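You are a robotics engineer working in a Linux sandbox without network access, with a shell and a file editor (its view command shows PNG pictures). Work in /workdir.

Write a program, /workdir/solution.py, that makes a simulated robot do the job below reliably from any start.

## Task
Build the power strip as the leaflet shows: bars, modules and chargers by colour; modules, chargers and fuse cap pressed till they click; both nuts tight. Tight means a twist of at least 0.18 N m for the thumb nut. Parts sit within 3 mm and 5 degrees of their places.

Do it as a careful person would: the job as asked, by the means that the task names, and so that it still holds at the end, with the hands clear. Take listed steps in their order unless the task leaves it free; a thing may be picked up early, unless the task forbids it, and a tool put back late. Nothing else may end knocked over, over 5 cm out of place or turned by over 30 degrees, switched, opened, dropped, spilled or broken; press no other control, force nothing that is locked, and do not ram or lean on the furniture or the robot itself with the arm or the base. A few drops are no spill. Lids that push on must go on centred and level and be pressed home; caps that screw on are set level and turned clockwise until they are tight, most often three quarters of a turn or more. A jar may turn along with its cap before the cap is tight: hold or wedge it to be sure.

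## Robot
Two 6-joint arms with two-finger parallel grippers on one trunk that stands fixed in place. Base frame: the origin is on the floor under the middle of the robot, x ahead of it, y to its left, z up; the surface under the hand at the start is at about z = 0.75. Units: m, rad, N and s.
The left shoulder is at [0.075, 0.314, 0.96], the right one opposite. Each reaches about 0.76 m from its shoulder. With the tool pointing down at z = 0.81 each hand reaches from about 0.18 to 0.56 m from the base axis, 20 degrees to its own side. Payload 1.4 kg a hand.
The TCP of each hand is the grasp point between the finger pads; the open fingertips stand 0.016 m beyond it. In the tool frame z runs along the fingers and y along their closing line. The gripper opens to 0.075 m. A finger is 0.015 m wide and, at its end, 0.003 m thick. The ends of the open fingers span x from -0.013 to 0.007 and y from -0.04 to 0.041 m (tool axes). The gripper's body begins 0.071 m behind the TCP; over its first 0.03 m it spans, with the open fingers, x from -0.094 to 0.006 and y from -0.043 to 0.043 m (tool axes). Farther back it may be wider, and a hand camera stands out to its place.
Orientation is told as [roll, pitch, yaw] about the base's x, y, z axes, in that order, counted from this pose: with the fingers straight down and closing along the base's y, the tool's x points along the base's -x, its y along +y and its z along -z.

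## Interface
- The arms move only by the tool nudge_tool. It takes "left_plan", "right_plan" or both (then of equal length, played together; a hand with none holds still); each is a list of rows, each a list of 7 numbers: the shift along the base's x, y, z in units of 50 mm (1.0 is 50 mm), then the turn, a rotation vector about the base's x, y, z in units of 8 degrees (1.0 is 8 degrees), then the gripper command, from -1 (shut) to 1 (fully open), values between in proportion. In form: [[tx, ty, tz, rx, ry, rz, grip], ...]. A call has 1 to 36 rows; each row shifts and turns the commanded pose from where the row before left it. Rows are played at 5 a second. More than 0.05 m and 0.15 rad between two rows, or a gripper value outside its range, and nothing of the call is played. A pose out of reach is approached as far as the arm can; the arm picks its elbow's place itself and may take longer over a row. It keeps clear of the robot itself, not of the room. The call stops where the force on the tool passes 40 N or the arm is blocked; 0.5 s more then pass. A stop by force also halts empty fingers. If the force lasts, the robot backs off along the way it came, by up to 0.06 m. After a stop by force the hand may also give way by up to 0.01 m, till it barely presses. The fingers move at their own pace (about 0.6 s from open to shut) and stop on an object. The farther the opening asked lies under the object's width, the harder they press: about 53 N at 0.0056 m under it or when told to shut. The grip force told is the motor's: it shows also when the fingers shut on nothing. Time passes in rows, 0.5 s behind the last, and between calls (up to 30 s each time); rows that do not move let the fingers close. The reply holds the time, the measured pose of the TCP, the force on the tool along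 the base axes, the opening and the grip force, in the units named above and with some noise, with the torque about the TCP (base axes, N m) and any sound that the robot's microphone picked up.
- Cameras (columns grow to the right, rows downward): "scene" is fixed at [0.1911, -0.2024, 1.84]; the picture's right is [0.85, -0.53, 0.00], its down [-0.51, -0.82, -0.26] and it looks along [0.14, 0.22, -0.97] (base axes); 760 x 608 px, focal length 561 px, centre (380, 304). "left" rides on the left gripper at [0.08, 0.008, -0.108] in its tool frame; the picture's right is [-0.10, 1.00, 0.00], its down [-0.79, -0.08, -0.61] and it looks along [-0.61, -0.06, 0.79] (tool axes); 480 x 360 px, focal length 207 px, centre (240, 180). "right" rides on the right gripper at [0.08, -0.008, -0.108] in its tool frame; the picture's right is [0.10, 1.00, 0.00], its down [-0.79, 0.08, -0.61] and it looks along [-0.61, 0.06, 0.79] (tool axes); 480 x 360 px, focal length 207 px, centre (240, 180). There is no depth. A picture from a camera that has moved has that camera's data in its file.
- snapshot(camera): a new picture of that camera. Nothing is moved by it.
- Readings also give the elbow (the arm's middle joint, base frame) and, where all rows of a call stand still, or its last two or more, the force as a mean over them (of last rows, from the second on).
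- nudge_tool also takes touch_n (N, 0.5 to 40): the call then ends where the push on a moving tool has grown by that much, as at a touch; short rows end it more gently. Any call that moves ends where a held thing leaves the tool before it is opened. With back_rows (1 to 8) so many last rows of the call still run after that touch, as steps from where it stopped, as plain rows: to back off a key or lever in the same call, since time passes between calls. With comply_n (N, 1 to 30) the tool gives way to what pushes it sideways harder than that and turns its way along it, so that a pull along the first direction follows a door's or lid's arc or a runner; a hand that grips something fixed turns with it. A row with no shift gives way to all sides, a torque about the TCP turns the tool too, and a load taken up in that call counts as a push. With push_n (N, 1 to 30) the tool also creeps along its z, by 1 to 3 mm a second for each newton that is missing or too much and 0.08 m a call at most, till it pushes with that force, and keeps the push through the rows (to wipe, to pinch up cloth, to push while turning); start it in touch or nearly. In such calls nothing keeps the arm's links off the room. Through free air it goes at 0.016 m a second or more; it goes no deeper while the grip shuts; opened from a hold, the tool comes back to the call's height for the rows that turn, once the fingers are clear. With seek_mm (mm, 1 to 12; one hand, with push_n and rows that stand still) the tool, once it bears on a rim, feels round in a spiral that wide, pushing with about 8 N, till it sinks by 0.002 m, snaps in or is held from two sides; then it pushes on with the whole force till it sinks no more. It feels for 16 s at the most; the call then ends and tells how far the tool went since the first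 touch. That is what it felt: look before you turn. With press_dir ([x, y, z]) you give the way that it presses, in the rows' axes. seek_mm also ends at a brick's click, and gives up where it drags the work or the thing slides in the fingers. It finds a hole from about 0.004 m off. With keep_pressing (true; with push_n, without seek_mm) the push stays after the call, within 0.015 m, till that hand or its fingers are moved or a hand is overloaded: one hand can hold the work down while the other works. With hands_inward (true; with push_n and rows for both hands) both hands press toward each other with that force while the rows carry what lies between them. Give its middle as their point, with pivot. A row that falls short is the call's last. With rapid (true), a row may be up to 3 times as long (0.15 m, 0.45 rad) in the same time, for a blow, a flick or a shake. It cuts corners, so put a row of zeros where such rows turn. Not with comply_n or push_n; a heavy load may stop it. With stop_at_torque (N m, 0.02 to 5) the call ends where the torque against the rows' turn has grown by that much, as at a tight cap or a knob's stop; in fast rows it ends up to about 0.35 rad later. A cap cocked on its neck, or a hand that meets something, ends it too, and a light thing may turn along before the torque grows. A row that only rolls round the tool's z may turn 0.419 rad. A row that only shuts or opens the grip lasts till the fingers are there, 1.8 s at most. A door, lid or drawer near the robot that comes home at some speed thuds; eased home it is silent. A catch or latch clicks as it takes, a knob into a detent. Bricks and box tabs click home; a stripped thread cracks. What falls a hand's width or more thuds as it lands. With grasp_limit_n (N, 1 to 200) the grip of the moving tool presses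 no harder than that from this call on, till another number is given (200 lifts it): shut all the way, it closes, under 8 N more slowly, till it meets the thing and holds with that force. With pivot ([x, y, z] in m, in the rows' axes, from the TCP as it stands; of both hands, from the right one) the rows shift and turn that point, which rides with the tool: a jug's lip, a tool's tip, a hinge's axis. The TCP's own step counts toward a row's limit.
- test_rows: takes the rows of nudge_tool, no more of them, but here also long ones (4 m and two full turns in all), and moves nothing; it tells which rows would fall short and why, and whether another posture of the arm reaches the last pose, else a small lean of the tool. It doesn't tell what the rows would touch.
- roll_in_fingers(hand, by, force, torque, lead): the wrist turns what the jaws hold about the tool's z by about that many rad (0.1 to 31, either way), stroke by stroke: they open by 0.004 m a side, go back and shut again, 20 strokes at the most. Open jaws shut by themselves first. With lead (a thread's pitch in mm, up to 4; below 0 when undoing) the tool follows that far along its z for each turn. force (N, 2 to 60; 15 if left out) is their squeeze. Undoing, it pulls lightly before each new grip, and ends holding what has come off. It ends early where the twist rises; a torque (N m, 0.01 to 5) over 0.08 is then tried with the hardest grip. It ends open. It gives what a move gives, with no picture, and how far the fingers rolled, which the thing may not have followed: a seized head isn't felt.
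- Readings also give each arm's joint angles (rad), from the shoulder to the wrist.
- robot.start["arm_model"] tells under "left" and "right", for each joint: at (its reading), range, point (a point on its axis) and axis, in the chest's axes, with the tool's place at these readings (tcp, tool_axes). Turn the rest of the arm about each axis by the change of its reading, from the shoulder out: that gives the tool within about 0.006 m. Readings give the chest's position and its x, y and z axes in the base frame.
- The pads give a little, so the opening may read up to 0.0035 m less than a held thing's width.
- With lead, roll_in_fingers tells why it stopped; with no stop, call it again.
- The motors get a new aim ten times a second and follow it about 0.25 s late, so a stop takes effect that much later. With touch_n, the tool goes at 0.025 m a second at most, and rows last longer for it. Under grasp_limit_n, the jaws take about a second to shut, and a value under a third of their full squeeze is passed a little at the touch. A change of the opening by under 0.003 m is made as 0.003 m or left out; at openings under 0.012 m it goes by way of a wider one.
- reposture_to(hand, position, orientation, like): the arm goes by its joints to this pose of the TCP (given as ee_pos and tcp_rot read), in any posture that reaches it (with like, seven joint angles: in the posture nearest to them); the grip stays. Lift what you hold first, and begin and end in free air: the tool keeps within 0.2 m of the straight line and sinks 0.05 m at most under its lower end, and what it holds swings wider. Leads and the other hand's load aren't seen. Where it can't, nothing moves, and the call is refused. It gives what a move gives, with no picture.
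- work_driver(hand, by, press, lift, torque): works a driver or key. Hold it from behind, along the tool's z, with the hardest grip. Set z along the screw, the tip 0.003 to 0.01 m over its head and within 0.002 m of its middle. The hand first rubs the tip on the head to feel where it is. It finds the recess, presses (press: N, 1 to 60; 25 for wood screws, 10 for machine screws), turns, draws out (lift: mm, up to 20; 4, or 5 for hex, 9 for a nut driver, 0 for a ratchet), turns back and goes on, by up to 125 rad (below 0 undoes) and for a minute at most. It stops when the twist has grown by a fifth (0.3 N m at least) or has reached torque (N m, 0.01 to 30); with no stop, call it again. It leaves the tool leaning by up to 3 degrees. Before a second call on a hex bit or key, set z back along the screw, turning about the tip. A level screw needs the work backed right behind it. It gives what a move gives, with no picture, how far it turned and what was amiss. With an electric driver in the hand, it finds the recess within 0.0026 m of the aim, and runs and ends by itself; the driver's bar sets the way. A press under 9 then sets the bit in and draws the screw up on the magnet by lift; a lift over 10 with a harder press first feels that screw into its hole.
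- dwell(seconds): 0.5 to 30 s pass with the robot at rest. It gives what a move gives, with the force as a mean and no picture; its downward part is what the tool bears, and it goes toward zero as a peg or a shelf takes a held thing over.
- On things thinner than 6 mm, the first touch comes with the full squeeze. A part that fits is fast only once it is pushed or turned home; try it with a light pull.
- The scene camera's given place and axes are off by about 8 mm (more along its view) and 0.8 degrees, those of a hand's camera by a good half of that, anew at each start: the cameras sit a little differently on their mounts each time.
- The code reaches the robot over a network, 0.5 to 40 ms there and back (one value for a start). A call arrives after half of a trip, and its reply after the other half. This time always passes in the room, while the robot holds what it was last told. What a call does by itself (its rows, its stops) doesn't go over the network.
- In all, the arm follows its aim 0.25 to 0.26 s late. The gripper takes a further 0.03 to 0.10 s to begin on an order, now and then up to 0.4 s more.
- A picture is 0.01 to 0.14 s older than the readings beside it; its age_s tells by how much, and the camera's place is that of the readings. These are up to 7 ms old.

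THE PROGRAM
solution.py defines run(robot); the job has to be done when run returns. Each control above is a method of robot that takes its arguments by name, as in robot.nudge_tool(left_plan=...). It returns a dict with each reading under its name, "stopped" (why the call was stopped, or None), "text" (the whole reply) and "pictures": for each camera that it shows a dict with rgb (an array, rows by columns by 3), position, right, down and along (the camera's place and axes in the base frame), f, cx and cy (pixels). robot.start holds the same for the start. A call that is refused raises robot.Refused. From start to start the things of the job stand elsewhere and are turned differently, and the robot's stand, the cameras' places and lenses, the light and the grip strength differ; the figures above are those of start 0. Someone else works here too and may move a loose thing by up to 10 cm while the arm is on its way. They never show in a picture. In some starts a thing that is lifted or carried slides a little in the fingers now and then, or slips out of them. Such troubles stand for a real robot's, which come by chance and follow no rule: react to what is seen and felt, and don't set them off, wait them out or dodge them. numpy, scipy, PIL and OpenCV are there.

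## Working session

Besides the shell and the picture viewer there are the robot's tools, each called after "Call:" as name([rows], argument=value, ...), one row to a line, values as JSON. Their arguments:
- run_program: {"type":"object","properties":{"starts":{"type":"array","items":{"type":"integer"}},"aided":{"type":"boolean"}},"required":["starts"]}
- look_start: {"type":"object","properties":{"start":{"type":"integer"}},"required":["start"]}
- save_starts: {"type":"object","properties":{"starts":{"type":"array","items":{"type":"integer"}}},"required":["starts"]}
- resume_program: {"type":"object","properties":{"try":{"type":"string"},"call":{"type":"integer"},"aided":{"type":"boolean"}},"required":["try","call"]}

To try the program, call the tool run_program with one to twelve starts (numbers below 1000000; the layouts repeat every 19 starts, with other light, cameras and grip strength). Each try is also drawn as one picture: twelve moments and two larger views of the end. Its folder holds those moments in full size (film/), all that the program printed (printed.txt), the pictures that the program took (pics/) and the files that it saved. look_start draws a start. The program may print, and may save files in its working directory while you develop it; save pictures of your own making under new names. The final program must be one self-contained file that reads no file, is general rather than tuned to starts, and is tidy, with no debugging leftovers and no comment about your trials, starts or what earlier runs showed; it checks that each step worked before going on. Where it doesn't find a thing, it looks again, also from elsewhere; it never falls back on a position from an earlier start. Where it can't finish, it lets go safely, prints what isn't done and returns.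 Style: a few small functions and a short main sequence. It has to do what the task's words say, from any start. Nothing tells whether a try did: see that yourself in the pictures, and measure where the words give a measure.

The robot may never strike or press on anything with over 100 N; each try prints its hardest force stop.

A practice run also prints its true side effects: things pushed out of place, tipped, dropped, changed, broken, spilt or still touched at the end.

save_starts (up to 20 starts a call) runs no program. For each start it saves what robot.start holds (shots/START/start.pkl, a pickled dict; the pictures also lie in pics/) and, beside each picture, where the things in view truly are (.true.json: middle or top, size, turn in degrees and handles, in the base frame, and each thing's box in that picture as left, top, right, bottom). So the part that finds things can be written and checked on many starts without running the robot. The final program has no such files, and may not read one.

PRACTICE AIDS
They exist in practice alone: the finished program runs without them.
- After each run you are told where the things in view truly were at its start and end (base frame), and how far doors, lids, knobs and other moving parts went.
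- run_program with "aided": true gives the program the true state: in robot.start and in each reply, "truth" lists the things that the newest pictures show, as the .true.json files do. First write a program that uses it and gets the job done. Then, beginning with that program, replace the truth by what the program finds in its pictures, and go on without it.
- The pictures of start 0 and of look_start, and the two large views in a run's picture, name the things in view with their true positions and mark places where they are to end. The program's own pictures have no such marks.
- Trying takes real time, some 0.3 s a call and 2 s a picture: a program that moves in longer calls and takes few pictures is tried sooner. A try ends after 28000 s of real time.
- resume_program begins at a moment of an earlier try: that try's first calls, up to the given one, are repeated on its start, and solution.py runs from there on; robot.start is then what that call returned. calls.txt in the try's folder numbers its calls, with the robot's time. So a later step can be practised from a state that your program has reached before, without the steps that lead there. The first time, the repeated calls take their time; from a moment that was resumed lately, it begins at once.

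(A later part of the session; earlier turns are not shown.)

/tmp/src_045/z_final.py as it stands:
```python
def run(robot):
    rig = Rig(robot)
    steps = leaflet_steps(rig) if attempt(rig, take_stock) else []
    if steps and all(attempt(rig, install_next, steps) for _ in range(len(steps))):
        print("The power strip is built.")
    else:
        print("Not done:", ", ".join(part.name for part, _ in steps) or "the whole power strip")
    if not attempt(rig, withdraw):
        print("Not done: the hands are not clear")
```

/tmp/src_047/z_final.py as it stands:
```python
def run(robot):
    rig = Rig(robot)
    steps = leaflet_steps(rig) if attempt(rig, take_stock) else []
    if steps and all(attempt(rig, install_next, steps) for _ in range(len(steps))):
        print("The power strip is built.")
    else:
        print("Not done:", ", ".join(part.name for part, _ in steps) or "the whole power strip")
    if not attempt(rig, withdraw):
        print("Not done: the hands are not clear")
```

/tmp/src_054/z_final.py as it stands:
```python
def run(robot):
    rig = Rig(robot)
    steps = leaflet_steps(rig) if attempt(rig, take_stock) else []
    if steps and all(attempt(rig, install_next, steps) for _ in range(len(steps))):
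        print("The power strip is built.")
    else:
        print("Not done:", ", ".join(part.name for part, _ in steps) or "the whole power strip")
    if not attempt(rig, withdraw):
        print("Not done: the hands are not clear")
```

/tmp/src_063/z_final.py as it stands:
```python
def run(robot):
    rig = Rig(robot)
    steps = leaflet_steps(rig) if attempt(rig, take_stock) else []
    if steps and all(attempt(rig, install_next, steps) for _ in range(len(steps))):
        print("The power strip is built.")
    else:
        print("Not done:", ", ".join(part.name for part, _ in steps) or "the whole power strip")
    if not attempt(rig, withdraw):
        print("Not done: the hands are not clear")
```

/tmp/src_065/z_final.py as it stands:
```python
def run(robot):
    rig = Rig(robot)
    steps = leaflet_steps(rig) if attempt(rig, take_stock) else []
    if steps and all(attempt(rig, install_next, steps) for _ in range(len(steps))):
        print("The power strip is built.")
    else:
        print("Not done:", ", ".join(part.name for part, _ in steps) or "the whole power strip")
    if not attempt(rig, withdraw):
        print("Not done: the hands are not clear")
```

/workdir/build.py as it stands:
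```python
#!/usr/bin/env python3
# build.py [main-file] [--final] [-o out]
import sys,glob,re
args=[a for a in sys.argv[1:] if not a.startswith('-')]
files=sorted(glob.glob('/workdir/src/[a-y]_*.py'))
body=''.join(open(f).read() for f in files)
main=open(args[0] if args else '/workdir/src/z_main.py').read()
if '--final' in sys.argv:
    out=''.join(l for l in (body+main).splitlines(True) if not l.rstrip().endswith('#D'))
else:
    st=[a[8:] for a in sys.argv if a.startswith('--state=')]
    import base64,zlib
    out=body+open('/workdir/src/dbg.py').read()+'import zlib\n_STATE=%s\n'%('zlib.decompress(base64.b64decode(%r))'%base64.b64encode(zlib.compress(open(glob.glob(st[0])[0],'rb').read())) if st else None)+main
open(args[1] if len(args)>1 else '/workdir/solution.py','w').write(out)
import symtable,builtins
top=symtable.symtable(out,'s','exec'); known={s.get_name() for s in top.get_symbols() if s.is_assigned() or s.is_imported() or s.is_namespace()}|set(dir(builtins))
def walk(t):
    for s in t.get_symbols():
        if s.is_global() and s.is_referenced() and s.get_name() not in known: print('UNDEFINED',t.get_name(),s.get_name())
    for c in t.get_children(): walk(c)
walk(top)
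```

```bash
cd /workdir && cat src/y_job.py src/e_arm.py src/g_motion.py
```

```text
# ---------------------------------------------------------------- the job

ATTEMPTS = 8


def leaflet_steps(rig):
    """Each part with its places, in the leaflet's order; parts of one kind go from left to right."""
    leftward, steps = np.sign(rig.chassis.where()[1, 0]), []
    for kind in FITS:
        parts = sorted([part for part in rig.kit if part.kind == kind], key=lambda part: -part.where()[1, 3] * (kind != "bar"))
        ends = (leftward, -leftward) if kind in ("block", "nut") else repeat(0)
        steps += sorted(zip(parts, map(seats, parts, ends)), key=lambda step: -leftward * step[1][0][0, 3])
    return steps


def install(rig, part, places):
    """Does what is still to be done for one part: find it, fetch it, fit it and, if it is a nut, tighten it."""
    if part not in rig.world.parts:
        find_again(rig, part)
    if part.stuck > 1:
        part.stuck = 1
        drag(rig, part)
    if not (part.fitted and size(offset(rig, part, part.seat)[:2]) < 5 * MM):
        if part.parent not in rig.arms:
            part.seat = fetch(rig, part, places)
        fit(rig, part.parent, part, part.seat)
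    if part.kind == "nut":
        tighten(rig, part)


def install_next(rig, steps):
    """Does the next step. A part that no hand could take waits till the others of its kind are out of its way."""
    steps.sort(key=lambda step: (list(FITS).index(step[0].kind), step[0].stuck > 0))
    part, places = steps[0]
    part.failed or note("===== install", part.name)  #D
    try:
        install(rig, part, places)
    except Trouble as trouble:
        part.failed.append(part.taken)
        raise Trouble(f"{part.name}: {trouble}")
    steps.pop(0)
    keep(part.name, rig)  #D


def attempt(rig, step, *details):
    """Tries a step till it has worked, and tells whether it did. A fit that breaks down counts as trouble too."""
    for _ in range(ATTEMPTS):
        try:
            free_hands(rig)
            step(rig, *details)
            return True
        except (Trouble, ValueError) as trouble:
            print("Trouble:", trouble)
            note("TROUBLE", trouble, isinstance(trouble, ValueError) and __import__("traceback").format_exc() or ""); keep("trouble", rig)  #D
    return False


def withdraw(rig):
    free_hands(rig, for_good=True)
    for arm in sorted(rig.arms, key=lambda arm: -arm.where()[2, 3]):
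        park(rig, arm)


# ---------------------------------------------------------------- arms

DOWN = pose(axes=np.diag([-1.0, 1.0, -1.0]))
UPPER_ARM, FOREARM, ELBOW_BEND, WRIST = 0.264, np.hypot(0.245, 0.06), np.arctan2(0.06, 0.245), 0.074
WRIST_TO_TOOL = np.array([0.044, 0, 0.1663])
JOINT_LOW, JOINT_HIGH = np.array([[-2.0, -1.0, 0.45, -1.535, -1.535, -2.059], [2.0, 2.059, 2.75, 1.535, 1.535, 2.059]])
FRICTION, STIFFNESS = np.array([0.13, 0.35, 0.3, 0.25, 0.25, 0.27]) * DEG, np.array([80, 80, 80, 10, 10, 10])
OPEN = 0.075


def forward(side, q):
    """Tool pose for the joint angles, which all count about the base's positive axes when the tool hangs down."""
    elbow, pitch = q[1] + q[2] - ELBOW_BEND, q[1] + q[2] + q[3] - np.pi
    out = 0.02 + UPPER_ARM * np.sin(q[1]) + FOREARM * np.sin(elbow) - WRIST * np.sin(pitch)
    up = UPPER_ARM * np.cos(q[1]) + FOREARM * np.cos(elbow) - WRIST * np.cos(pitch)
    axes = turn(Z * q[0]) @ turn(Y * pitch) @ turn(X * q[4]) @ turn(Z * q[5]) @ DOWN[:3, :3]
    return pose(axes @ WRIST_TO_TOOL + [0.06 + out * np.cos(q[0]), 0.3 * side + out * np.sin(q[0]), 0.96 + up], axes)


def backward(side, T):
    """Joint angles for one or many tool poses; beyond its reach the arm comes out stretched."""
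    wrist = T[..., :3, 3] - T[..., :3, :3] @ WRIST_TO_TOOL - [0.06, 0.3 * side, 0.96]
    heading = np.arctan2(wrist[..., 1], wrist[..., 0])
    cos, sin, axes = np.cos(heading)[..., None], np.sin(heading)[..., None], T[..., :3, :3] @ DOWN[:3, :3]
    ahead, left = cos * axes[..., 0, :] + sin * axes[..., 1, :], cos * axes[..., 1, :] - sin * axes[..., 0, :]
    pitch = np.arctan2(ahead[..., 2], axes[..., 2, 2])
    out, up = size(wrist[..., :2]) - 0.02 + WRIST * np.sin(pitch), wrist[..., 2] + WRIST * np.cos(pitch)
    bend = np.arccos(np.clip((out ** 2 + up ** 2 - UPPER_ARM ** 2 - FOREARM ** 2) / (2 * UPPER_ARM * FOREARM), -1, 0.996))
    shoulder = np.arctan2(out, up) - np.arctan2(FOREARM * np.sin(bend), UPPER_ARM + FOREARM * np.cos(bend))
    return np.stack([heading, shoulder, bend + ELBOW_BEND, pitch - shoulder - bend - ELBOW_BEND + np.pi,
                     np.arcsin(np.clip(-left[..., 2], -1, 1)), np.arctan2(left[..., 0], left[..., 1])], -1)


def joint_room(q):
    return np.minimum(q - JOINT_LOW, JOINT_HIGH - q).min(-1)


def hand_pose(place, yaw=0.0, pitch=0.0, roll=0.0):
    """Fingers down, then pitched so that they point away from the camera's side, then turned; in degrees."""
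    return pose(place) @ turned(Z, yaw) @ turned(X, roll) @ turned(Y, -pitch) @ DOWN


class Arm:
    """An arm's readings, and its estimated errors: of its base, joint zeros, sag, play and tool, and a passing rest."""
    ERRORS = np.r_[doubt((3, 5, 6), 0.6), np.array([0.6, 0.8, 0.8, 3.5, 1.5, 1.8, 0.5, 0.5, 0.5, 0.05]) * DEG,
                   doubt((0.7, 0.7, 2), 0.3), doubt(0.9, 0.2)]

    def __init__(self, name, start):
        self.name, self.side = name, 1 if name == "left" else -1
        self.error, self.play, self.q, self.slot = np.zeros(len(self.ERRORS)), 0.0, np.zeros(6), None
        self.read(start)
        picture = start["pictures"][name]
        axes = Rotation.from_matrix(np.c_[picture["right"], picture["down"], picture["along"]]).as_matrix()
        self.mount = inv(self.reading) @ pose(picture["position"], axes)
        self.aim, self.trim, self.opening, self.held, self.held_width = self.reading, np.zeros(6), OPEN, None, 0.0

    def read(self, reply):
        axes = Rotation.from_euler("xyz", reply[self.name + "_tcp_rot"]).as_matrix()
        self.reading = pose(reply[self.name + "_ee_pos"], axes) @ DOWN
        q = backward(self.side, self.reading)
        self.play, self.q = np.clip(self.play + (q[0] - self.q[0]) / (0.15 * DEG), -1, 1), q
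        self.width = reply[self.name + "_gripper_width"]
        self.force = np.array(reply.get(self.name + "_mean force", reply[self.name + "_ft_force"]))
        self.torque = np.array(reply[self.name + "_ft_torque"])

    def bent(self, q, e):
        """How far the joints truly stand from their readings."""
        q1, q2, q3, q4 = np.moveaxis(q[..., 1:5], -1, 0)
        slack, shoulder = -(0.12 * DEG + e[15]) * self.play, DEG + e[12] * (np.sin(q1) - 0.7)
        wrist = (0.7 * DEG + e[13]) * np.sin(q1 + q2 + q3), -(0.9 * DEG + e[14]) * np.sin(q4)
        return e[6:12] + np.stack(np.broadcast_arrays(slack, shoulder, 0, *wrist, 0), -1)

    def base(self, e):
        foot = pose([0.06, 0.3 * self.side, 0.92])
        return moved(foot, np.r_[0, 0, 0, e[3:6] - Y * 1.2 * DEG]) @ inv(foot)

    def shift(self, q, e, sense):
        """The shift that offsets most of the wrist's error; it fades as the elbow straightens."""
        full = e[:3] + X * 0.21 * e[9]
        out = full[0] * np.cos(q[..., 0]) + full[1] * np.sin(q[..., 0])
        most = 0.017 * (q[..., 2] - ELBOW_BEND - sense * np.sign(out) * 4 * DEG)
        return full * np.clip(most / (np.abs(out) + 1e-9), 0, 1)[..., None]

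    def where(self, q=None, error=None):
        """Where the tool truly is at these joint readings."""
        q, e = self.q if q is None else q, self.error if error is None else error
        T = self.base(e) @ forward(self.side, q + self.bent(q, e)) @ moved(np.eye(4), e[16:22])
        return moved(T, e[22:] + np.r_[self.shift(q, e, 1), 0, 0, 0])

    def joints_for(self, poses):
        """The joint readings at which the tool truly has this pose, or each of these."""
        e, poses = self.error, np.array(poses)
        poses[..., :3, 3] -= e[22:25]
        poses[..., :3, :3] = turn(-e[25:]) @ poses[..., :3, :3]
        poses = inv(self.base(e)) @ poses @ inv(moved(np.eye(4), e[16:22]))
        poses[..., :3, 3] -= self.shift(backward(self.side, poses), e, -1)
        q = backward(self.side, poses)
        return q - self.bent(q - self.bent(q, e), e)

    def strain(self, wrench):
        """How far the soft joints must be aimed ahead for the tool to exert this force and torque."""
        levers = np.array([gap(forward(self.side, self.q + 1e-5 * e), forward(self.side, self.q)) for e in np.eye(6)]) / 1e-5
        return levers @ wrench / STIFFNESS

    def felt_aim(self):
        """Where the motors aim, to judge by their upright effort; the rest is mostly friction."""
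        return forward(self.side, self.q - self.strain(np.r_[self.force * Z, self.torque * Z]))

    def slopes(self, count):
        slopes, here = np.zeros((6, count)), self.where()
        nudged = np.array([self.where(error=self.error + 1e-5 * e) for e in np.eye(len(self.error))])
        spins = nudged[:, :3, :3] @ here[:3, :3].T
        slopes[:, self.slot] = np.c_[nudged[:, :3, 3] - here[:3, 3], spins[:, [2, 0, 1], [1, 2, 0]]].T / 1e-5
        return slopes

    def absorb(self, step):
        self.error = self.error + step

    def hand(self):
        """The gripper's shapes in the tool's frame."""
        return [(PALM, np.eye(4))] + [(FINGERS[side], pose(Y * side * self.width / 2)) for side in ENDS]


def finger_edges(view, width, mount):
    counts = (size(np.diff(FINGER_OUTLINE, axis=0)) / MM).astype(int) + 2
    pairs = list(zip(FINGER_OUTLINE, FINGER_OUTLINE[1:], counts))
    points = np.vstack([a + (b - a) * (np.arange(n)[:, None] + 0.5) / n for a, b, n in pairs]) + Y * width / 2
    tangents = np.vstack([np.tile(b - a, (n, 1)) for a, b, n in pairs])
    points, tangents = np.vstack([points, points * [1, -1, 1]]), np.vstack([-tangents, tangents * [1, -1, 1]])
    across = unit(np.cross(apply(inv(mount), points), tangents @ mount[:3, :3])[:, :2])
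    return Edges(view, points, across, np.tile([0.5, 0, 0], (len(points), 1)))


def fit_mount(shots, told):
    """The camera's true place on the hand, from pictures of the fingers at several openings, and how well it fits."""
    spread = doubt(6, 0.5)
    draws = np.random.default_rng(2).normal(size=(4000, 6)) * doubt(6, 0.01)
    poses = np.linalg.inv(many_moved(told, draws))
    mount = inv(poses[np.argmax(sum(finger_edges(view, width, told).scores(poses, 3.0) for view, width in shots))])
    for reach in (6, 5, 4, 3, 2, 2, 1.5, 1.5):
        found = [finger_edges(view, width, mount).offsets(inv(mount), reach) for view, width in shots]
        offset, weight, slope = map(np.concatenate, zip(*found))
        slope = -slope @ both(mount[:3, :3].T) @ carried(mount, np.eye(4))
        weight = 3 * weight / (1 + (3 * offset / reach) ** 2)
        mount = moved(mount, np.linalg.solve(slope.T @ (slope * weight[:, None]) + np.diag(spread ** -2),
                                             slope.T @ (weight * offset) + gap(told, mount) / spread ** 2))
    return mount, np.mean((weight > 0) & (np.abs(offset) < 0.8))


# ---------------------------------------------------------------- moving

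# The upward force (N) beyond which a hand surely bears on something.
BEARING = 5


class Trouble(Exception):
    """A step did not work."""


def lerp(start, end, stride, swing=6 * DEG):
    """Poses along the straight way, without its start."""
    step = gap(end, start)
    count = int(max(1, np.ceil(size(step[:3]) / stride), np.ceil(size(step[3:]) / swing)))
    return [moved(start, step * (k + 1) / count) for k in range(count)]


class Rig:
    """The robot together with what is known of its surroundings."""

    def __init__(self, robot):
        self.robot, self.world = robot, World(robot.start)
        self.arms, self.chassis, self.blank = self.world.arms, self.world.add("chassis"), self.world.saved()
        self.heard, self.kit, self.spots = "", [], []

    def other(self, arm):
        return self.arms[arm.side > 0]

    def send(self, arm, steps, **options):
        grip = float(np.clip(2 * arm.opening / OPEN - 1, -1, 1))
        rows = [[*map(float, (step / doubt(50, 8)).round(5)), grip] for step in steps]
        try:
            reply = self.robot.nudge_tool(**{arm.name + "_plan": rows}, **options)
        except self.robot.Refused as refusal:
            arm.aim = arm.felt_aim()
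            raise Trouble(f"a move was refused: {refusal}")
        self.world.read(reply)
        self.heard += reply["text"]
        return reply

    def play(self, arm, aims, rest=1, **options):
        """Sends the arm's aim through these poses, then rests for some rows. Gives why it stopped early, if it did."""
        steps = [gap(b, a) for a, b in zip([arm.aim] + aims, aims)] + [np.zeros(6)] * rest
        arm.aim = ([arm.aim] + aims)[-1]
        for first in range(0, len(steps), 36):
            reply = self.send(arm, steps[first:first + 36], **options)
            if reply["stopped"] or "out of reach" in reply["text"]:
                self.send(arm, [np.zeros(6)] * 2)
                arm.aim, arm.trim = arm.felt_aim(), np.zeros(6)
                break
        played(arm, steps, options, reply)  #D
        other = self.other(arm)
        if "meet the other arm" in reply["text"] and not other.held:
            self.line(other, moved(other.where(), Y * other.side * 0.03))
        return reply["stopped"]

    def follow(self, arm, joints, rest=1, press=0.0, twist=0.0, learn=0.5, **stop):
        """Moves through these joint angles, aiming ahead by what friction takes, a downward push (N) and a clockwise twist (N m).

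        Tells whether it was stopped, which is only to be expected while it pushes."""
        aims, way, strain = [arm.aim], 0, arm.strain(np.r_[-press * Z, -twist * Z])
        for before, q in zip([arm.q, *joints], joints):
            way = np.clip(way + (q - before) / (0.5 * FRICTION), -1, 1)
            aim = moved(forward(arm.side, q + way * FRICTION + strain), arm.trim)
            aims += lerp(aims[-1], aim, 0.012 if press else 0.049, 0.149)
        stopped = self.play(arm, aims[1:], rest, **stop)
        if stopped and press <= 0:
            raise Trouble("the arm was stopped")
        if arm.force[2] < BEARING:
            arm.trim = np.clip(arm.trim + learn * gap(forward(arm.side, joints[-1]), arm.reading), -doubt(20, 5), doubt(20, 5))
        return bool(stopped)

    def line(self, arm, T, stride=0.012, **options):
        self.follow(arm, arm.joints_for(lerp(arm.where(), T, stride)), **options)

    def ease(self, arm):
        """Takes back the push of a hand that bears on something, and tells whether it did."""
        bears = arm.force[2] > BEARING
        if bears:
            self.follow(arm, [arm.q], learn=0)
        return bears

    def reach(self, arm, T, tolerance=0.8 * MM):
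        """Moves straight to a pose, and corrects what is left."""
        for allowed in tolerance * np.array([1, 1, 1, 1.3, 1.7, 2.5]):
            if size(gap(T, arm.where()) * [1, 1, 0.5, 0.05, 0.05, 0.05]) < allowed:
                return
            self.line(arm, T)
            note("  miss", gap(arm.where(), T))  #D
            if self.ease(arm) and size(gap(T, arm.where())[:3]) > tolerance:
                break
        raise Trouble("the hand cannot get there")

    def swing(self, arm, T, rest=1):
        """Moves by the joints."""
        goal = arm.joints_for(T)
        count = int(np.abs((goal - arm.q) * [2, 2, 2, 1.3, 1.3, 1]).max() / 0.12) + 1
        self.follow(arm, np.linspace(arm.q, goal, count + 1)[1:], rest)

    def grip(self, arm, opening, squeeze=200):
        arm.opening = opening
        self.play(arm, [], 2, grasp_limit_n=squeeze)

    def view(self, arm):
        picture = self.robot.snapshot(camera=arm.name)["pictures"][arm.name]
        shot(self, arm, picture)  #D
        return View(picture, arm, self.world.postures())
```

```bash
cd /workdir && cat st; ls runs/065_start267; ./st 065_start267 'install red module' 110 | cut -c1-200
```

```text
#!/bin/bash
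# st RUN 'start regex' nlines [exclude] [width]
sed -n "/$2/,\$p" /workdir/runs/$1*/log.txt | grep -v -E "${4:-^see|shot|miss|route|KEEP}" | head -${3:-40} | sed -E "s/'size': \[[^]]*\], //; s/, 'foot_top_z': \[[^]]*\]//; s/'centre': //; s/ +/ /g; s/\[ /[/g; s/'grasp_limit_n'/G/; s/; the commanded pose is now the measured one//" | cut -c1-${5:-200}
calls.txt
film
film.png
log.txt
pics
printed.txt
shots.pkl
solution.py
state_1056_thumb_nut.pkl
state_105_brown_bar.pkl
state_1068_over_fuse.pkl
state_1103_fuse.pkl
state_1116_over_fuse_cap.pkl
state_1146_fuse_cap.pkl
state_1163_trouble.pkl
state_1191_over_white_charger.pkl
state_1213_white_charger.pkl
state_1225_over_red_charger.pkl
state_1247_red_charger.pkl
state_1260_over_blue_charger.pkl
state_127_over_green_bar.pkl
state_1285_blue_charger.pkl
state_164_green_bar.pkl
state_178_over_blue_bar.pkl
state_218_blue_bar.pkl
state_233_over_deck.pkl
state_258_deck.pkl
state_272_over_black_module.pkl
state_290_black_module.pkl
state_304_over_grey_module.pkl
state_326_grey_module.pkl
state_342_over_white_module.pkl
state_364_white_module.pkl
state_379_over_red_module.pkl
state_456_red_module.pkl
state_472_over_blue_module.pkl
state_48_stock.pkl
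state_500_blue_module.pkl
state_540_over_green_module.pkl
state_562_green_module.pkl
state_593_over_end_block.pkl
state_630_end_block.pkl
state_646_over_end_block.pkl
state_674_end_block.pkl
state_690_over_face_plate.pkl
state_71_over_brown_bar.pkl
state_721_face_plate.pkl
state_750_over_thumb_nut.pkl
state_903_thumb_nut.pkl
state_915_over_thumb_nut.pkl
===== install red module
way red module 10.1656 [(0, 377, 2)] 2 2
#365 466.7 r 17 at [262.7 -476.4 950.2] lag [-4.3 -0.2 2. ] F [1. -0.6 -0.2] w 19.0
#366 472.0 l 23 at [541.9 256.8 822.7] lag [3.2 1.2 3. ] F [2.1 -0.1 -0.4] w 65.2
#369 473.4 l 3 at [542.3 257.6 801.9] lag [0.8 1.6 -2.6] F [0.6 -0.3 0. ] w 54.2
#372 475.0 l 4 at [542.1 256.2 779.5] lag [0.7 0.5 -3.5] F [-0.2 -0.4 -0.1] w 54.2
#373 475.9 l 2 at [542.5 257.5 778.5] lag [1.2 1.4 -2.1] F [0.1 0.6 0.8] w 54.2
 TRUE red module est [547.1 258.6 764.3] 101.7 true None
#375 477.2 l 2 {G: 200} at [542.3 258.3 778.2] lag [1.3 1.8 -2.1] F [-1.2 -0. 0.4] w 39.2
#376 479.2 l 7 at [541.5 257.9 808. ] lag [5.6 0.6 5.3] F [-0.2 0.7 -1.5] w 39.2
 TRUE red module est [545.7 259.1 793.8] 102.4 true None
in hand [-0.1 -0.1 -0.3 -0.2 -0.4 -0.5] 0.0392
#378 485.8 l 29 at [536.2 -49.1 837.1] lag [1.8 -0.9 -0.5] F [-0.8 0.5 -0.2] w 39.2
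#379 489.6 r 16 at [538. -223.3 891.5] lag [2.4 -1.3 -1.6] F [-3.1 -0.6 -0.8] w 19.0
#384 492.3 l 3 at [534.4 -50.2 816.9] lag [2.8 -0.3 5. ] F [1.2 -1. 0.6] w 39.2 felt [-4.9 1.6 -9. 0.4 1.1 0.1]
 off 25.5 [-1. -1.4 5.5 -0.3 0.4 -0. ] [0. -0.] False [1.2 -1. 0.6]
#387 494.5 l 3 at [535.4 -52.2 815.2] lag [3. -0.3 -0.7] F [-3.5 2.4 -0.5] w 39.2
 off 5.0 [1.7 -0.4 4.3 0. -0.5 0.1] [0. -0.] False [-3.5 2.4 -0.5]
#390 496.5 l 3 at [535.7 -50.8 813. ] lag [3.1 1.6 -2.2] F [0.7 -1. 3.6] w 39.2 felt [-16.8 6.9 -21.4 2.1 3.8 -0.5]
 off 5.3 [0.1 0. 1.9 0.4 -0.2 -0. ] [0. -0.] False [0.7 -1. 3.6]
#393 498.3 l 2 at [534.4 -49.7 813.7] lag [1.9 2.1 0.6] F [0.5 -1.2 1.5] w 39.2 felt [-7.2 2. -10.8 0.5 1.8 -0.1]
 off [-1.1 -1.1 1.2 -0.5 -0.1 -0.3]
#394 501.2 l 12 at [530.3 -48.5 807.8] lag [-51.5 38.5 -74.3] F [1.1 -1. 11.5] w 39.2
#395 503.6 l 9 at [527.5 -46.7 803.4] lag [-90.7 64.9 -111.7] F [2.8 -3.4 18.7] w 39.2 felt [8.8 -9.4 5.1 -1.9 -2.6 -0.5]
#396 505.8 l 8 at [525. -45.3 796.5] lag [-126.5 91.3 -133.3] F [3.9 -3.9 24.3] w 39.2 felt [17. -16. 5.3 -2.8 -4.1 -0.5]
#398 508.2 l 7 at [534. -50.2 811.4] lag [-10.5 7.1 -18.8] F [-2.5 2.7 2.7] w 39.2 stops so far: 1 stopped in row 7 (left hand): the arm was blocked
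#399 510.1 l 2 at [534.2 -50.4 811.4] lag [-11.9 8.5 -21.1] F [-0.3 0.7 2.2] w 39.2 stops so far: 1
#400 511.3 l 3 at [534.8 -51.5 813.5] lag [-3. 1.7 -5.7] F [2. -1.9 0.7] w 39.2 stops so far: 1
PRESSED False 34 [1.2 -0.3 1.2 0.7 -0.9 -1.1]
#401 512.4 l 3 at [536.1 -52.3 819. ] lag [-0. 0.9 0.4] F [-0.2 2.5 -0.1] w 39.2 stops so far: 1
 off -0.4 [1.5 0.4 6.5 -0.5 0. -0.1] [-0. 0.] True [-0.2 2.5 -0.1]
#404 514.4 l 3 at [535. -55.5 814.2] lag [-0.7 3.8 -3. ] F [-0.9 1.2 0.2] w 39.2 stops so far: 1
 off 6.5 [4.7 -0.6 2.1 -0.2 -0.4 -0.6] [-0. 0.] False [-0.9 1.2 0.2]
#407 516.3 l 3 at [537.3 -54.4 814.1] lag [-2.1 6.9 -4.9] F [1.2 -0.9 1.4] w 39.2 stops so far: 1
 off 2.3 [3.7 2.2 2. 0.2 -0.8 -0.3] [-0. 0.] False [1.2 -0.9 1.4]
#410 518.2 l 3 at [537. -54.5 814. ] lag [-4.3 7.4 -11.3] F [-1.2 0.8 2.5] w 39.2 stops so far: 1
 off 2.4 [3.9 2.1 2. 0.3 -1. -0.1] [-0. 0.] False [-1.2 0.8 2.5]
#413 520.2 l 3 at [534. -51.2 816.6] lag [-0.1 3.7 6.6] F [1.3 -1.4 0. ] w 39.2 stops so far: 1
 off 2.3 [-0.2 -1. 4.5 -0.3 -0.1 0. ] [0. -0.4] True [1.3 -1.4 0. ]
#416 522.2 l 3 at [534.2 -51. 811.4] lag [-1.8 3.4 0.1] F [0.7 -1.2 2.1] w 39.2 felt [-6.2 1.9 -14.5 0.9 2.6 -0.7] stops so far: 1
 off 4.3 [-0.1 -0.1 0.6 -0.1 -0.2 -0. ] [0. -0.4] False [0.7 -1.2 2.1]
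#419 524.0 l 2 at [533.3 -50.9 812.1] lag [-4.2 5.3 -3.7] F [0. 0.7 1.9] w 39.2 felt [-3.3 -0.7 -9.8 0.6 2. -0.6] stops so far: 1
 off [-0.3 -0.6 0.4 -0.4 0.1 0. ]
#420 527.1 l 13 at [529.6 -49.8 806.3] lag [-57.3 43.7 -81.5] F [1.1 -0.7 11.4] w 39.2 felt [9.5 -10.6 9. -1.9 -2. -0.5] stops so far: 1
#421 529.5 l 9 at [527. -48.6 801.3] lag [-97.9 72.1 -119. ] F [1.7 -1. 19.8] w 39.2 felt [9.8 -10.8 5.4 -1.6 -1.6 -0.7] stops so far: 1
#422 531.6 l 8 at [524.5 -47.1 793.8] lag [-133.6 97.9 -140.3] F [3.4 -3.6 25.5] w 39.2 felt [15.4 -16.6 5.5 -2.6 -2.8 -1.2] stops so far: 1
#424 534.0 l 7 at [533.5 -51.7 810.6] lag [-11.7 7.3 -20.6] F [-3. 2.8 2.9] w 39.2 stops so far: 2 stopped in row 7 (left hand): the arm was blocked
#425 536.0 l 2 at [533.4 -51.8 810.8] lag [-12. 7.7 -21.4] F [-1.4 1.9 3.3] w 39.2 stops so far: 2
#426 537.1 l 3 at [534. -51.8 811.8] lag [-2.6 1.2 -4.6] F [-1.7 1.8 1.1] w 39.2 stops so far: 2
PRESSED False 34 [1. 0.2 0.1 -0.1 -0.4 -0.7]
#427 538.3 l 3 at [536.4 -54. 818.5] lag [-1. 1.4 0.7] F [-0.8 -0.2 -0.2] w 39.2 stops so far: 2
 off -0.2 [3. 2.3 6.8 -0.4 -0.1 -0.3] [0.7 0.9] True [-0.8 -0.2 -0.2]
#430 540.2 l 3 at [534.6 -53.2 814.1] lag [-0.5 2.1 -2.9] F [-1. 0.3 -0.4] w 39.2 stops so far: 2
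 off 6.9 [1.8 0.5 2.9 -0.2 -0.1 -0.2] [0.3 0.4] False [-1. 0.3 -0.4]
#433 542.1 l 3 at [535.1 -52.2 813.2] lag [0.1 3.1 -5.4] F [-0.7 0.4 0.8] w 39.2 stops so far: 2
 off 3.2 [0.8 1. 2.1 -0. -0.1 -0. ] [0.3 0.4] False [-0.7 0.4 0.8]
#436 544.1 l 3 at [534.7 -51.9 811.1] lag [-2. 3.1 -9.6] F [-0.7 0.1 3.3] w 39.2 felt [-11. 5.1 -13.3 2. 3.2 -0.9] stops so far: 2
 off 2.4 [0.5 0.7 0. 0. -0.1 -0.2] [0.3 0.4] False [-0.7 0.1 3.3]
#439 546.0 l 3 at [534.7 -52. 811.8] lag [-0.4 1.8 -7. ] F [-1.3 1. 1.9] w 39.2 felt [-6.9 2.8 -6.3 1.6 2.5 -0.7] stops so far: 2
 off 0.2 [0.3 0.5 0.7 -0.3 0.2 0.2] [0.3 0.4] False [-1.3 1. 1.9]
#442 548.0 l 3 at [533.6 -51.5 812.3] lag [-0.9 1.8 7. ] F [1.3 0.1 -1.2] w 39.2 stops so far: 2
 off 0.3 [-0.1 -0.6 1.2 -0.4 0.1 -0.2] [-0.6 -0.1] True [1.3 0.1 -1.2]
#445 549.9 l 3 at [533.8 -51.8 810.5] lag [-1. 4.7 -7.3] F [-3.1 2.6 2.1] w 39.2 felt [-6.5 1.3 -7.2 0.8 2.2 -0.3] stops so far: 2
 off 0.7 [0.2 -0.4 -0.7 -0.2 -0.1 -0.1] [-0.6 -0.1] False [-3.1 2.6 2.1]
#448 551.6 l 2 at [533.4 -51.4 811.6] lag [-4.5 3.4 -7.9] F [-0.6 1.8 1.7] w 39.2 stops so far: 2
 off [-0.2 -0.8 0.5 -0.3 0. -0.1]
#449 554.6 l 12 at [530.3 -50.7 806. ] lag [-56.7 42.2 -81.8] F [1.2 -0.7 12.8] w 39.2 stops so far: 2
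#450 556.9 l 9 at [528. -48.8 800.5] lag [-96.2 69.2 -118.1] F [2.6 -2.4 19.3] w 39.2 felt [9. -13.4 8. -1.9 -1.6 -1.7] heard: snap stops so far: 2
#451 560.1 l 13 at [533.6 -51.1 808.7] lag [-17.5 12. -28.2] F [-1.7 0.4 6.8] w 39.2 felt [-10.9 5.5 -17.3 2. 2.9 -0.9] stops so far: 2
#452 561.4 l 4 at [534.4 -51.1 809.9] lag [-3.2 3.5 -4.7] F [-1.9 1.3 -1.9] w 39.2 felt [10.2 -7.9 18.2 -1.7 -2.5 0.4] stops so far: 2
PRESSED True 22 [-0.4 -0.1 -1.2 -1. -0.3 -0.1]
#453 562.4 l 2 {G: 200} at [534.7 -51.6 808.9] lag [-3.5 4. -3.7] F [1.1 -1.5 -0.1] w 46.2 stops so far: 2
#454 563.9 l 5 at [536.4 -52. 854.6] lag [-0.7 3.6 4. ] F [-2.3 2.2 -0.5] w 46.2 stops so far: 2
PLACED red module True [-0.7 -0.4 -0.2 -1.2 -0.1 -0.2]
 TRUE red module est [539.1 -50.3 796.8] 92.9 true None
 TRUE chassis est [537.9 -26.1 785.4] -86.9 true None
===== install blue module
way blue module 9.435 [(1, 376, 2)] 2 2
#457 570.5 l 25 at [261.1 478.3 951.7] lag [-3.9 3. -0.5] F [1.4 0.7 0.1] w 46.2 stops so far: 2
#458 574.7 r 18 at [379.5 213.8 824.6] lag [2. -0.2 -3.5] F [0.3 0.1 -0.1] w 64.8 stops so far: 2
#461 576.1 r 3 at [380.6 214.7 803.9] lag [2.8 -0.7 -5.1] F [-1. -2.8 0.6] w 53.8 stops so far: 2
#462 577.1 r 2 at [381.1 214.7 801.4] lag [2.7 -1.3 -4.4] F [-1.3 -2.2 -0.1] w 53.8 stops so far: 2
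#465 578.4 r 3 at [380.1 213.7 777.9] lag [2.7 -1.8 -6.7] F [0.4 0.6 -0.2] w 53.8 stops so far: 2
#466 579.4 r 2 at [381.1 215.1 777.8] lag [3.4 -1.1 -3.1] F [-0.4 -1.3 -0.4] w 53.8 stops so far: 2
 TRUE blue module est [385.5 217.1 764.1] 116.2 true None
#468 581.1 r 2 {G: 200} at [380.5 215.4 777.8] lag [3.2 -1.3 -3.2] F [0.3 0.5 0.8] w 39.0 stops so far: 2
#469 583.1 r 7 at [378.9 213.6 803.4] lag [5.3 1.5 7.8] F [-0.4 -1.4 -0.9] w 39.0 stops so far: 2
 TRUE blue module est [383.2 215.8 789.4] 117.0 true None
in hand [-1.5 0.1 -0.2 -0.5 -0.7 -0.4] 0.039
#471 588.7 r 24 at [535. -99.2 837.2] lag [3.1 -2.1 -3.1] F [-1. 0.1 0.2] w 39.0 stops so far: 2
#472 593.7 l 22 at [523.1 72.3 891. ] lag [-0.1 3.7 -2.8] F [-1.4 0.4 0. ] w 20.2 stops so far: 2
#477 596.5 r 3 at [536.9 -100.6 822.9] lag [3.7 -2.2 -4.2] F [0.8 -0.3 -0.1] w 39.0 stops so far: 2
 off 26.7 [0. -1.8 12.9 -0.1 -0.2 0.2] [0. 0.] False [0.8 -0.3 -0.1]
#480 598.4 r 3 at [538.5 -101.1 817. ] lag [3.5 -1.3 -3.4] F [-0.9 0.8 -0.1] w 39.0 stops so far: 2
 off 12.4 [0.3 -0.4 7. -0.1 0.3 -0.1] [0. 0.] False [-0.9 0.8 -0.1]
#483 600.4 r 3 at [539.7 -101.6 814.6] lag [4.4 -0.7 -3.5] F [-0.2 -0.2 0. ] w 39.0 stops so far: 2
 off 7.0 [0.9 0.6 4.6 0. -0.1 -0.1] [0. 0.] False [-0.2 -0.2 0. ]
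#486 602.5 r 3 at [539.6 -100.9 814.3] lag [1.9 -0.6 -7.6] F [0. 0. 1.1] w 39.0 stops so far: 2
 off 4.5 [0.3 0.6 4.2 0. 0. -0.1] [0. 0.] False [0. 0. 1.1]
#489 604.6 r 3 at [539.2 -100.2 811.8] lag [2. -1.2 -8.2] F [-2.7 0.2 3. ] w 39.0 felt [-14.2 -3.8 -6.9 -0.6 3.1 -0.3] stops so far: 2
 off 4.3 [-0.5 0.2 1.7 0.1 0.1 -0. ] [0. 0.] False [-2.7 0.2 3. ]
#492 606.5 r 2 at [538.9 -100.4 812. ] lag [0.6 -3. -8.9] F [-1. -0.3 1.9] w 39.0 stops so far: 2
 off [-0.3 -0.1 1.9 0.1 0.1 0. ]
#493 609.0 r 10 at [536.3 -100.9 809.2] lag [-55. -23.6 -60.5] F [-0.9 0.2 13.4] w 39.0 stops so far: 2
#494 611.2 r 8 at [532.5 -102.8 805.2] lag [-91. -37.3 -85.5] F [-1.9 -0.4 20.9] w 39.0 heard: snap stops so far: 2
#495 613.9 r 11 at [537.9 -101.7 810.9] lag [-13.2 -7.4 -19.5] F [-0.9 0.7 3.3] w 39.0 stops so far: 2
#496 615.1 r 3 at [538.7 -101.6 811.5] lag [1.3 -1.7 -2.9] F [0.3 0.1 0.4] w 39.0 stops so far: 2
PRESSED True 22 [0.9 -0.1 1.4 0.4 0. -0.2]
#497 616.2 r 2 {G: 200} at [538.4 -102. 811.8] lag [1.8 -1.6 -3.2] F [-1.2 -0.5 0.2] w 45.0 stops so far: 2
#498 617.8 r 5 at [540.4 -101.2 858.4] lag [3.3 -1.1 3.2] F [0.4 0.5 -0.2] w 45.0 stops so far: 2
```

```bash
cd /workdir && export OMP_NUM_THREADS=1 && python3 build.py src/z_final.py solution.py --final && wc solution.py && python3 -c "import solution" && grep -n -E "#D|note\(|told\(|keep\(|shot\(|played\(|inject\(|open\(|pickle|truth" solution.py; grep -n "^import\|^from" solution.py; grep -n "#" solution.py | cut -c1-170; rm -rf /tmp/src_066; cp -r src /tmp/src_066; cp solution.py /tmp/final_066.py
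```

```text
  2099  14289 107731 solution.py
896:        picture = self.robot.snapshot(camera=arm.name)["pictures"][arm.name]
8:from contextlib import contextmanager, suppress
9:from functools import lru_cache
10:from itertools import product, repeat
12:import cv2
13:import numpy as np
14:from scipy import fft
15:from scipy.spatial import ConvexHull
16:from scipy.spatial.transform import Rotation
23:# ---------------------------------------------------------------- poses
113:# ---------------------------------------------------------------- shapes
265:# Levels of a finger: z, then x of its far and near edge, then y of its inner and outer face.
281:# Over the dark chassis, a bar shows only by its gleaming edge.
284:# Against the table, the caps of the fuse look dark.
286:# What is left standing where the deck and the plate lay.
295:# ---------------------------------------------------------------- pictures
480:# ---------------------------------------------------------------- arms
629:# ---------------------------------------------------------------- what is known
794:# ---------------------------------------------------------------- moving
796:# The upward force (N) beyond which a hand surely bears on something.
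900:# ---------------------------------------------------------------- finding things
1149:# ---------------------------------------------------------------- planning
1162:# The robot's chest, with as much of the space under it as a hand rises when it lifts a part.
1212:# How each kind is gripped: the closing line as a turn of the part's y, the width, the middle of the pads and a cost.
1230:# The holds for parts that have to be turned upright; the last of each kind only serves to free a wedged part.
1241:# How much wider than a part the fingers may open, each with the room (mm) that they then need.
1360:# ---------------------------------------------------------------- looking around
1362:# Where the left hand looks from (x, y, z, yaw, pitch); the right hand mirrors it.
1473:# ---------------------------------------------------------------- picking up and setting down
1830:# ---------------------------------------------------------------- putting in place
1832:# For each kind: its height in place, how far above that it meets a rim, and is past it (mm), and the pushes that seat it (N).
2031:# ---------------------------------------------------------------- the job
```

```bash
cd /workdir && sed -n 1,330p solution.py
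```

```text
"""Builds the power strip as its leaflet shows.

The parts are found by fitting their known shapes to the hand cameras' pictures. One Kalman filter holds their poses
together with the errors of both arms, and is corrected by new pictures before every grip and while a part goes in.
A step that does not work raises Trouble; the hands are then freed, the part is looked for again, and the step is repeated.
Poses are 4 x 4 matrices in metres; the sizes of shapes are given in millimetres.
"""
from contextlib import contextmanager, suppress
from functools import lru_cache
from itertools import product, repeat

import cv2
import numpy as np
from scipy import fft
from scipy.spatial import ConvexHull
from scipy.spatial.transform import Rotation

MM, DEG = 1e-3, np.pi / 180
TABLE = 0.75
X, Y, Z = np.eye(3)


# ---------------------------------------------------------------- poses

def turn(vector):
    return cv2.Rodrigues(np.array(vector, float))[0]


def turn_vector(matrix):
    return Rotation.from_matrix(matrix).as_rotvec()


def pose(place=(0, 0, 0), axes=np.eye(3)):
    T = np.eye(4)
    T[:3, :3], T[:3, 3] = axes, place
    return T


def turned(axis, degrees):
    return pose(axes=turn(axis * degrees * DEG))


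def shifted(x=0.0, y=0.0, z=0.0):
    """A shift given in millimetres."""
    return pose(np.array([x, y, z]) * MM)


def inv(T):
    return pose(-T[:3, :3].T @ T[:3, 3], T[:3, :3].T)


def apply(T, points):
    return points @ T[:3, :3].T + T[:3, 3]


def apply_each(poses, points):
    return points @ poses[:, :3, :3].transpose(0, 2, 1) + poses[:, None, :3, 3]


def moved(T, step):
    """T shifted by step[:3] and turned about its own origin by step[3:], along the parent's axes."""
    return pose(T[:3, 3] + step[:3], turn(step[3:]) @ T[:3, :3] if len(step) > 3 else T[:3, :3])


def many_moved(T, steps):
    poses = np.tile(T, (len(steps), 1, 1))
    poses[:, :3, 3] += steps[:, :3]
    poses[:, :3, :3] = Rotation.from_rotvec(steps[:, 3:]).as_matrix() @ T[:3, :3]
    return poses


def gap(T, origin):
    """The step that moves origin to T."""
    return np.r_[T[:3, 3] - origin[:3, 3], turn_vector(T[:3, :3] @ origin[:3, :3].T)]


def size(v):
    return np.linalg.norm(v, axis=-1)


def unit(v):
    return v / np.maximum(size(v), 1e-12)[..., None]


def heading(v):
    return np.arctan2(v[1], v[0]) / DEG


def tilt(T):
    return np.arccos(np.clip(T[..., 2, 2], -1, 1)) / DEG


def cross_matrix(v):
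    return np.array([[0, -v[2], v[1]], [v[2], 0, -v[0]], [-v[1], v[0], 0]])


def carried(origin, place):
    """How a step of a frame at origin moves a frame at place that rides on it."""
    matrix = np.eye(6)
    matrix[:3, 3:] = cross_matrix(origin[:3, 3] - place[:3, 3])
    return matrix


def both(axes):
    return np.kron(np.eye(2), axes)


def doubt(mm, degrees):
    """Standard deviations of a pose."""
    return np.r_[np.ones(3) * mm * MM, np.ones(3) * degrees * DEG]


# ---------------------------------------------------------------- shapes

class Shape:
    """Convex solids, each (corners in mm, colour, edge radius), with sample points on their edges."""

    def __init__(self, solids, spacing=2.0, least=1):
        self.solids = [corners * MM for corners, _, _ in solids]
        bulks = [np.ptp(solid, axis=0).prod() for solid in self.solids]
        self.corners, self.body = np.vstack(self.solids), self.solids[np.argmax(bulks)]
        self.colours = np.array([COLOURS[colour] for _, colour, _ in solids])
        self.matt = np.array([colour not in ("chrome", "brass", "hole") for _, colour, _ in solids])
        planes, rows, self.first, offset = [], [], [], 0
        for index, (corners, colour, radius) in enumerate(solids):
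            hull = ConvexHull(corners * MM)
            printed = np.ptp(corners, axis=0).min() < 0.15
            self.first.append(sum(map(len, planes)))
            planes.append(np.unique(hull.equations.round(7), axis=0))
            for a, b in {(a, b) for a, near in enumerate(hull.neighbors) for b in near if a < b}:
                na, nb = hull.equations[a, :3], hull.equations[b, :3]
                i, j = np.intersect1d(hull.simplices[a], hull.simplices[b])
                dark = colour == "shade" or colour == "gleam" and corners[i, 0] == corners[j, 0]
                if na @ nb > 0.9999 or dark or printed and i < len(corners) / 2:
                    continue
                count = int(max(least, round(size(corners[i] - corners[j]) / spacing)))
                rows += [[offset + i, offset + j, (k + 0.5) / count, index, radius * MM, *na, *nb] for k in range(count)]
            offset += len(corners)
        self.planes = np.vstack(planes).astype(np.float32)
        rows = np.array(rows)
        self.ends, self.part = rows[:, :2].astype(int), rows[:, 2:3]
        start, end = self.corners[self.ends.T]
        self.points, self.tangents = start + (end - start) * self.part, unit(end - start)
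        self.owner, self.radius = rows[:, 3].astype(int), rows[:, 4:5]
        self.faces, self.lines = rows[:, 5:].reshape(-1, 2, 3), self.ends @ [len(self.corners), 1]
        self.low, self.high = self.corners.min(0), self.corners.max(0)
        self.middle = np.average([solid.mean(0) for solid in self.solids], 0, bulks)

    def cast(self, T, rays):
        """Depth and solid first met by each camera ray, with the shape at T in the camera's frame."""
        normals = self.planes[:, :3] @ T[:3, :3].T.astype(np.float32)
        height = (normals @ T[:3, 3] - self.planes[:, 3]).astype(np.float32)
        slope = normals @ rays.T.astype(np.float32) + np.float32(1e-12)
        depth = height[:, None] / slope
        enter = np.maximum.reduceat(np.where(slope < 0, depth, 0), self.first)
        leave = np.minimum.reduceat(np.where(slope > 0, depth, 9), self.first)
        enter[(enter >= leave) | (enter <= 0)] = 9
        return enter.min(0), enter.argmin(0)


def prism(outline, z0, z1, colour, at=(0, 0), radius=0.0):
    outline = np.array(outline, float) + at
    return np.vstack([np.c_[outline, np.full(len(outline), z)] for z in (z0, z1)]), colour, radius


def oblong(length, width, corner=0.0):
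    signs = np.array([[1, 1], [-1, 1], [-1, -1], [1, -1]])
    angles = np.linspace(0, 90, 4) * DEG if corner else [0]
    return [sign * [length / 2 - corner, width / 2 - corner] + corner * np.array([np.cos(a), np.sin(a)])
            for k, sign in enumerate(signs) for a in np.add(angles, k * np.pi / 2)]


def disc(diameter, sides=16):
    angles = np.arange(sides) * 2 * np.pi / sides
    return np.c_[np.cos(angles), np.sin(angles)] * diameter / 2


def decal(outline, z, colour, at=(0, 0)):
    return prism(outline, z, z + 0.1, colour, at)


def bore(diameter, height):
    return [decal(disc(diameter, 12), height, "hole"), prism(disc(diameter, 12), 0, -0.1, "hole")]


COLOURS = {
    "slate": (0.43, 0.44, 0.45), "black": (0.24, 0.24, 0.25), "hole": (0.05, 0.05, 0.05), "grey": (0.60, 0.61, 0.63),
    "silver": (0.95, 0.96, 0.97), "white": (1.05, 1.05, 1.05), "brown": (0.50, 0.33, 0.23), "green": (0.28, 0.60, 0.35),
    "blue": (0.26, 0.43, 0.79), "red": (0.86, 0.29, 0.26), "tan": (0.66, 0.46, 0.29), "brass": (0.64, 0.53, 0.26),
    "orange": (1.06, 0.62, 0.30), "yellow": (0.91, 0.73, 0.22), "chrome": (0.7, 0.7, 0.7), "paper": (0.8, 0.8, 0.76),
    "gleam": (0.58, 0.50, 0.27), "shade": (0.18, 0.18, 0.15), "ochre": (0.50, 0.38, 0.08)}
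BARS = {"brown": -19, "green": 0, "blue": 19}
BAYS = {"black": -125, "grey": -75, "white": -25, "red": 25, "blue": 75, "green": 125}
CHARGERS = ("white", "red", "blue")
ENDS = (-1, 1)
STUD, STUD_TOP = 172, 69


def chassis_solids():
    solids = [prism(oblong(390, 74), 2, 8, "slate")]
    for end in ENDS:
        solids += [prism(oblong(43.5, 57.5), 8, 28, "black", (end * 168.2, 0)),
                   prism(disc(5.1, 12), 28, STUD_TOP, "chrome", (end * STUD, 0))]
    for colour, y in BARS.items():
        solids.append(decal(oblong(200, 6.2), 8, colour, (0, y)))
        solids += [prism(oblong(12, 3), 8, 19, colour, (end * 135.3, y + side * 3.8)) for end in ENDS for side in ENDS]
    return solids


def bar_solids(colour):
    return [prism(oblong(289, 3), -9, 9, "brass", radius=1), prism(oblong(220, 3.2), -5.4, 5.4, colour)]


def deck_solids():
    solids = [prism(oblong(380, 56, 4), 0, 5, "tan")]
    for end in ENDS:
        solids += [decal(disc(6.2, 12), 5, "hole", (end * STUD, 0)), prism(oblong(299, 2), 5, 9, "tan", (0, end * 23.5)),
                   prism(oblong(2, 45), 5, 9, "tan", (end * 148.5, 0))]
    solids += [prism(oblong(5, 45), 5, 9, "tan", (x, 0)) for x in range(-100, 101, 50)]
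    return solids + [decal(oblong(42.5, 42.5), 5, colour, (x, 0)) for colour, x in BAYS.items()]


def module_solids(colour):
    labels = [decal(oblong(15, 4.4), 28, "grey", (0, 16.1 * end)) for end in ENDS]
    tops = {"black": [prism(disc(13.6), 28, 32, "black"), decal(disc(7.4, 12), 32, "hole"), *labels],
            "grey": [prism(oblong(15.6, 23.7), 28, 30.5, "red")],
            "green": [decal(oblong(4.6, 12.4), 28, "hole", (8 * end, 0)) for end in ENDS]}
    slots = [decal(oblong(7, 2.4), 28, "hole", (0, 6.35 * end)) for end in ENDS]
    body = [prism(oblong(44, 44), 0, 8, colour, radius=0.5), prism(oblong(40, 40, 3), 8, 28, colour, radius=0.5)]
    return body + tops.get(colour, slots)


def plate_solids():
    solids = [prism(oblong(8.7, 41.3), 0, 4, "silver", (x, 0)) for x in range(-100, 101, 50)]
    for end in ENDS:
        outline = [p for p in oblong(380, 58, 4) if p[0] * end > 0] + [(end * 145.65, side * 29) for side in ENDS]
        solids += [prism(outline, 0, 4, "silver"), decal(disc(6.2, 12), 4, "slate", (end * STUD, 0)),
                   prism(oblong(291.3, 8.35), 0, 4, "silver", (0, end * 24.825))]
    return solids


def nut_solids():
    return [prism(disc(28.8, 8), 3.3, 17, "black"), prism(disc(16), 0, 3.3, "brass"), *bore(6.2, 17)]


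def fuse_solids(caps):
    return [prism(disc(6, 12), 6, 26, "paper"), prism(disc(6.3, 12), 0, 6, caps), prism(disc(6.3, 12), 26, 32, caps)]


def charger_solids(colour):
    blades = [prism(oblong(6.3, 1.5), -16, 0, "chrome", (0, 6.35 * end)) for end in ENDS]
    return [prism(oblong(22, 33, 4), 0, 44, colour, radius=1.5), decal(oblong(5, 12.5), 44, "hole"), *blades]


def holder_solids(length, width, height, holes):
    tabs = [prism(oblong(12, 14), 0, 2, "grey", (end * (length / 2 + 6), 0)) for end in ENDS]
    return [prism(oblong(length, width, 4), 0, height, "grey"), *tabs] + [decal(disc(17), height, "black", (x, 0)) for x in holes]


def finger_solids(side):
    rings = [[(x, side * y, z) for x in xy[:2] for y in xy[2:]] for z, *xy in FINGER_LEVELS]
    return [(np.array(a + b), "black", 0) for a, b in zip(rings, rings[1:])]


# Levels of a finger: z, then x of its far and near edge, then y of its inner and outer face.
FINGER_LEVELS = np.array([(-69, -72, 5, 4, 25.3), (-51.3, -65, 6.9, 3.3, 23.8),
                          (-12.1, -29, 6.5, 0.9, 7.6), (15, -4.2, 6.3, 0.2, 2.7)])
SHAPES = {name: Shape(solids) for name, solids in {
    "chassis": chassis_solids(), "deck": deck_solids(), "face plate": plate_solids(),
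    **{colour + " bar": bar_solids(colour) for colour in BARS},
    **{colour + " module": module_solids(colour) for colour in BAYS},
    **{colour + " charger": charger_solids(colour) for colour in CHARGERS},
    "end block": [prism(oblong(34, 56, 4), 0, 20, "orange", radius=0.7), *bore(6.2, 20)],
    "thumb nut": nut_solids(),
    "fuse": fuse_solids("chrome"),
    "fuse cap": [prism(disc(20.3, 24), 0, 24, "yellow", radius=0.5), prism(disc(14), 0, -0.1, "ochre")],
    "leaflet foot": [prism(oblong(3, 428), 0, 3, "grey", (x, 0)) for x in (-4, 4)],
    "fuse holder": holder_solids(30, 26, 12, []), "charger holder": holder_solids(174, 40, 20, [-58, 0, 58])}.items()}
SHAPES["leaflet"] = Shape([prism(oblong(200 - x, 422), 1.73 * x, 1.73 * x + 9, "paper", (100 + x / 2, 0))
                           for x in range(0, 176, 5)], 20)
# Over the dark chassis, a bar shows only by its gleaming edge.
SHADED_BAR = Shape([prism(oblong(289, 3), -9, 9, "shade")]
                   + [prism(oblong(289, 3), 9 * end, 9.1 * end, "gleam") for end in ENDS], 4, 12)
# Against the table, the caps of the fuse look dark.
FALLEN_FUSE = Shape(fuse_solids("slate"), 1.5)
# What is left standing where the deck and the plate lay.
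STAND = prism(oblong(236, 80), -12, 4, "grey")[0] * MM
FINGERS = {side: Shape(finger_solids(side)) for side in ENDS}
PALM = Shape([prism(oblong(100, 90), -125, -66, "black", (-44, 0))])
CHEST = Shape([prism(oblong(326, 900), 820, 880, "black")], 20)
FINGER_OUTLINE = np.array([(-44.8, 2.1, -29.1), (-16.7, 0.2, 1.2), (-4.2, 0.2, 15.05), (6.05, 0.33, 15), (6.3, 2.73, 14.95),
                           (6.5, 7.63, -12.2), (6.9, 23.75, -51.4), (4.1, 25.3, -66.5)]) * MM


# ---------------------------------------------------------------- pictures

OPPONENT = np.array([[0.33, 0.33, 0.33], [0.7, -0.7, 0], [0.4, 0.4, -0.8]], np.float32)


class View:
    """One picture, in brightness and two colour channels, scaled so that the table is white."""

    def __init__(self, picture, arm=None, postures=None):
        self.arm, self.postures, self.free = arm, postures, None
        self.focal, self.centre = picture["f"], np.array([picture["cx"], picture["cy"]]) - 0.5
        rgb = np.asarray(picture["rgb"], np.float32)
        self.extent = np.array(rgb.shape[1::-1])
        few = rgb[::4, ::4].reshape(-1, 3)
        grey = few[np.ptp(few, axis=1) <= 0.3 * few.max(1) + 5]
        low, high = np.percentile(grey.sum(1), [70, 92])
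        white = grey[(grey.sum(1) >= low) & (grey.sum(1) <= high)].mean(0)
        self.image = rgb / np.maximum(white, 40) @ OPPONENT.T

    def pixels(self, points):
        return self.centre + self.focal * points[..., :2] / np.maximum(points[..., 2:], 1e-3)

    def rays(self, pixels):
        return np.c_[(pixels - self.centre) / self.focal, np.ones(len(pixels))]

    def inside(self, pixels, margin=3):
        return ((pixels >= margin) & (pixels <= self.extent - 1 - margin)).all(-1)

    @lru_cache(12)
    def slopes(self, blur):
        smooth = cv2.GaussianBlur(self.image, (0, 0), blur)
        return [cv2.Scharr(smooth, -1, k, 1 - k, scale=np.hypot(blur, 1.1) * 2.5 / 32) for k in (1, 0)]

    def change(self, pixels, across, blur):
        """Change of colour over an edge at these pixels (samples x places x 2), along each sample's normal."""
        pixels = np.ascontiguousarray(pixels, np.float32)
```

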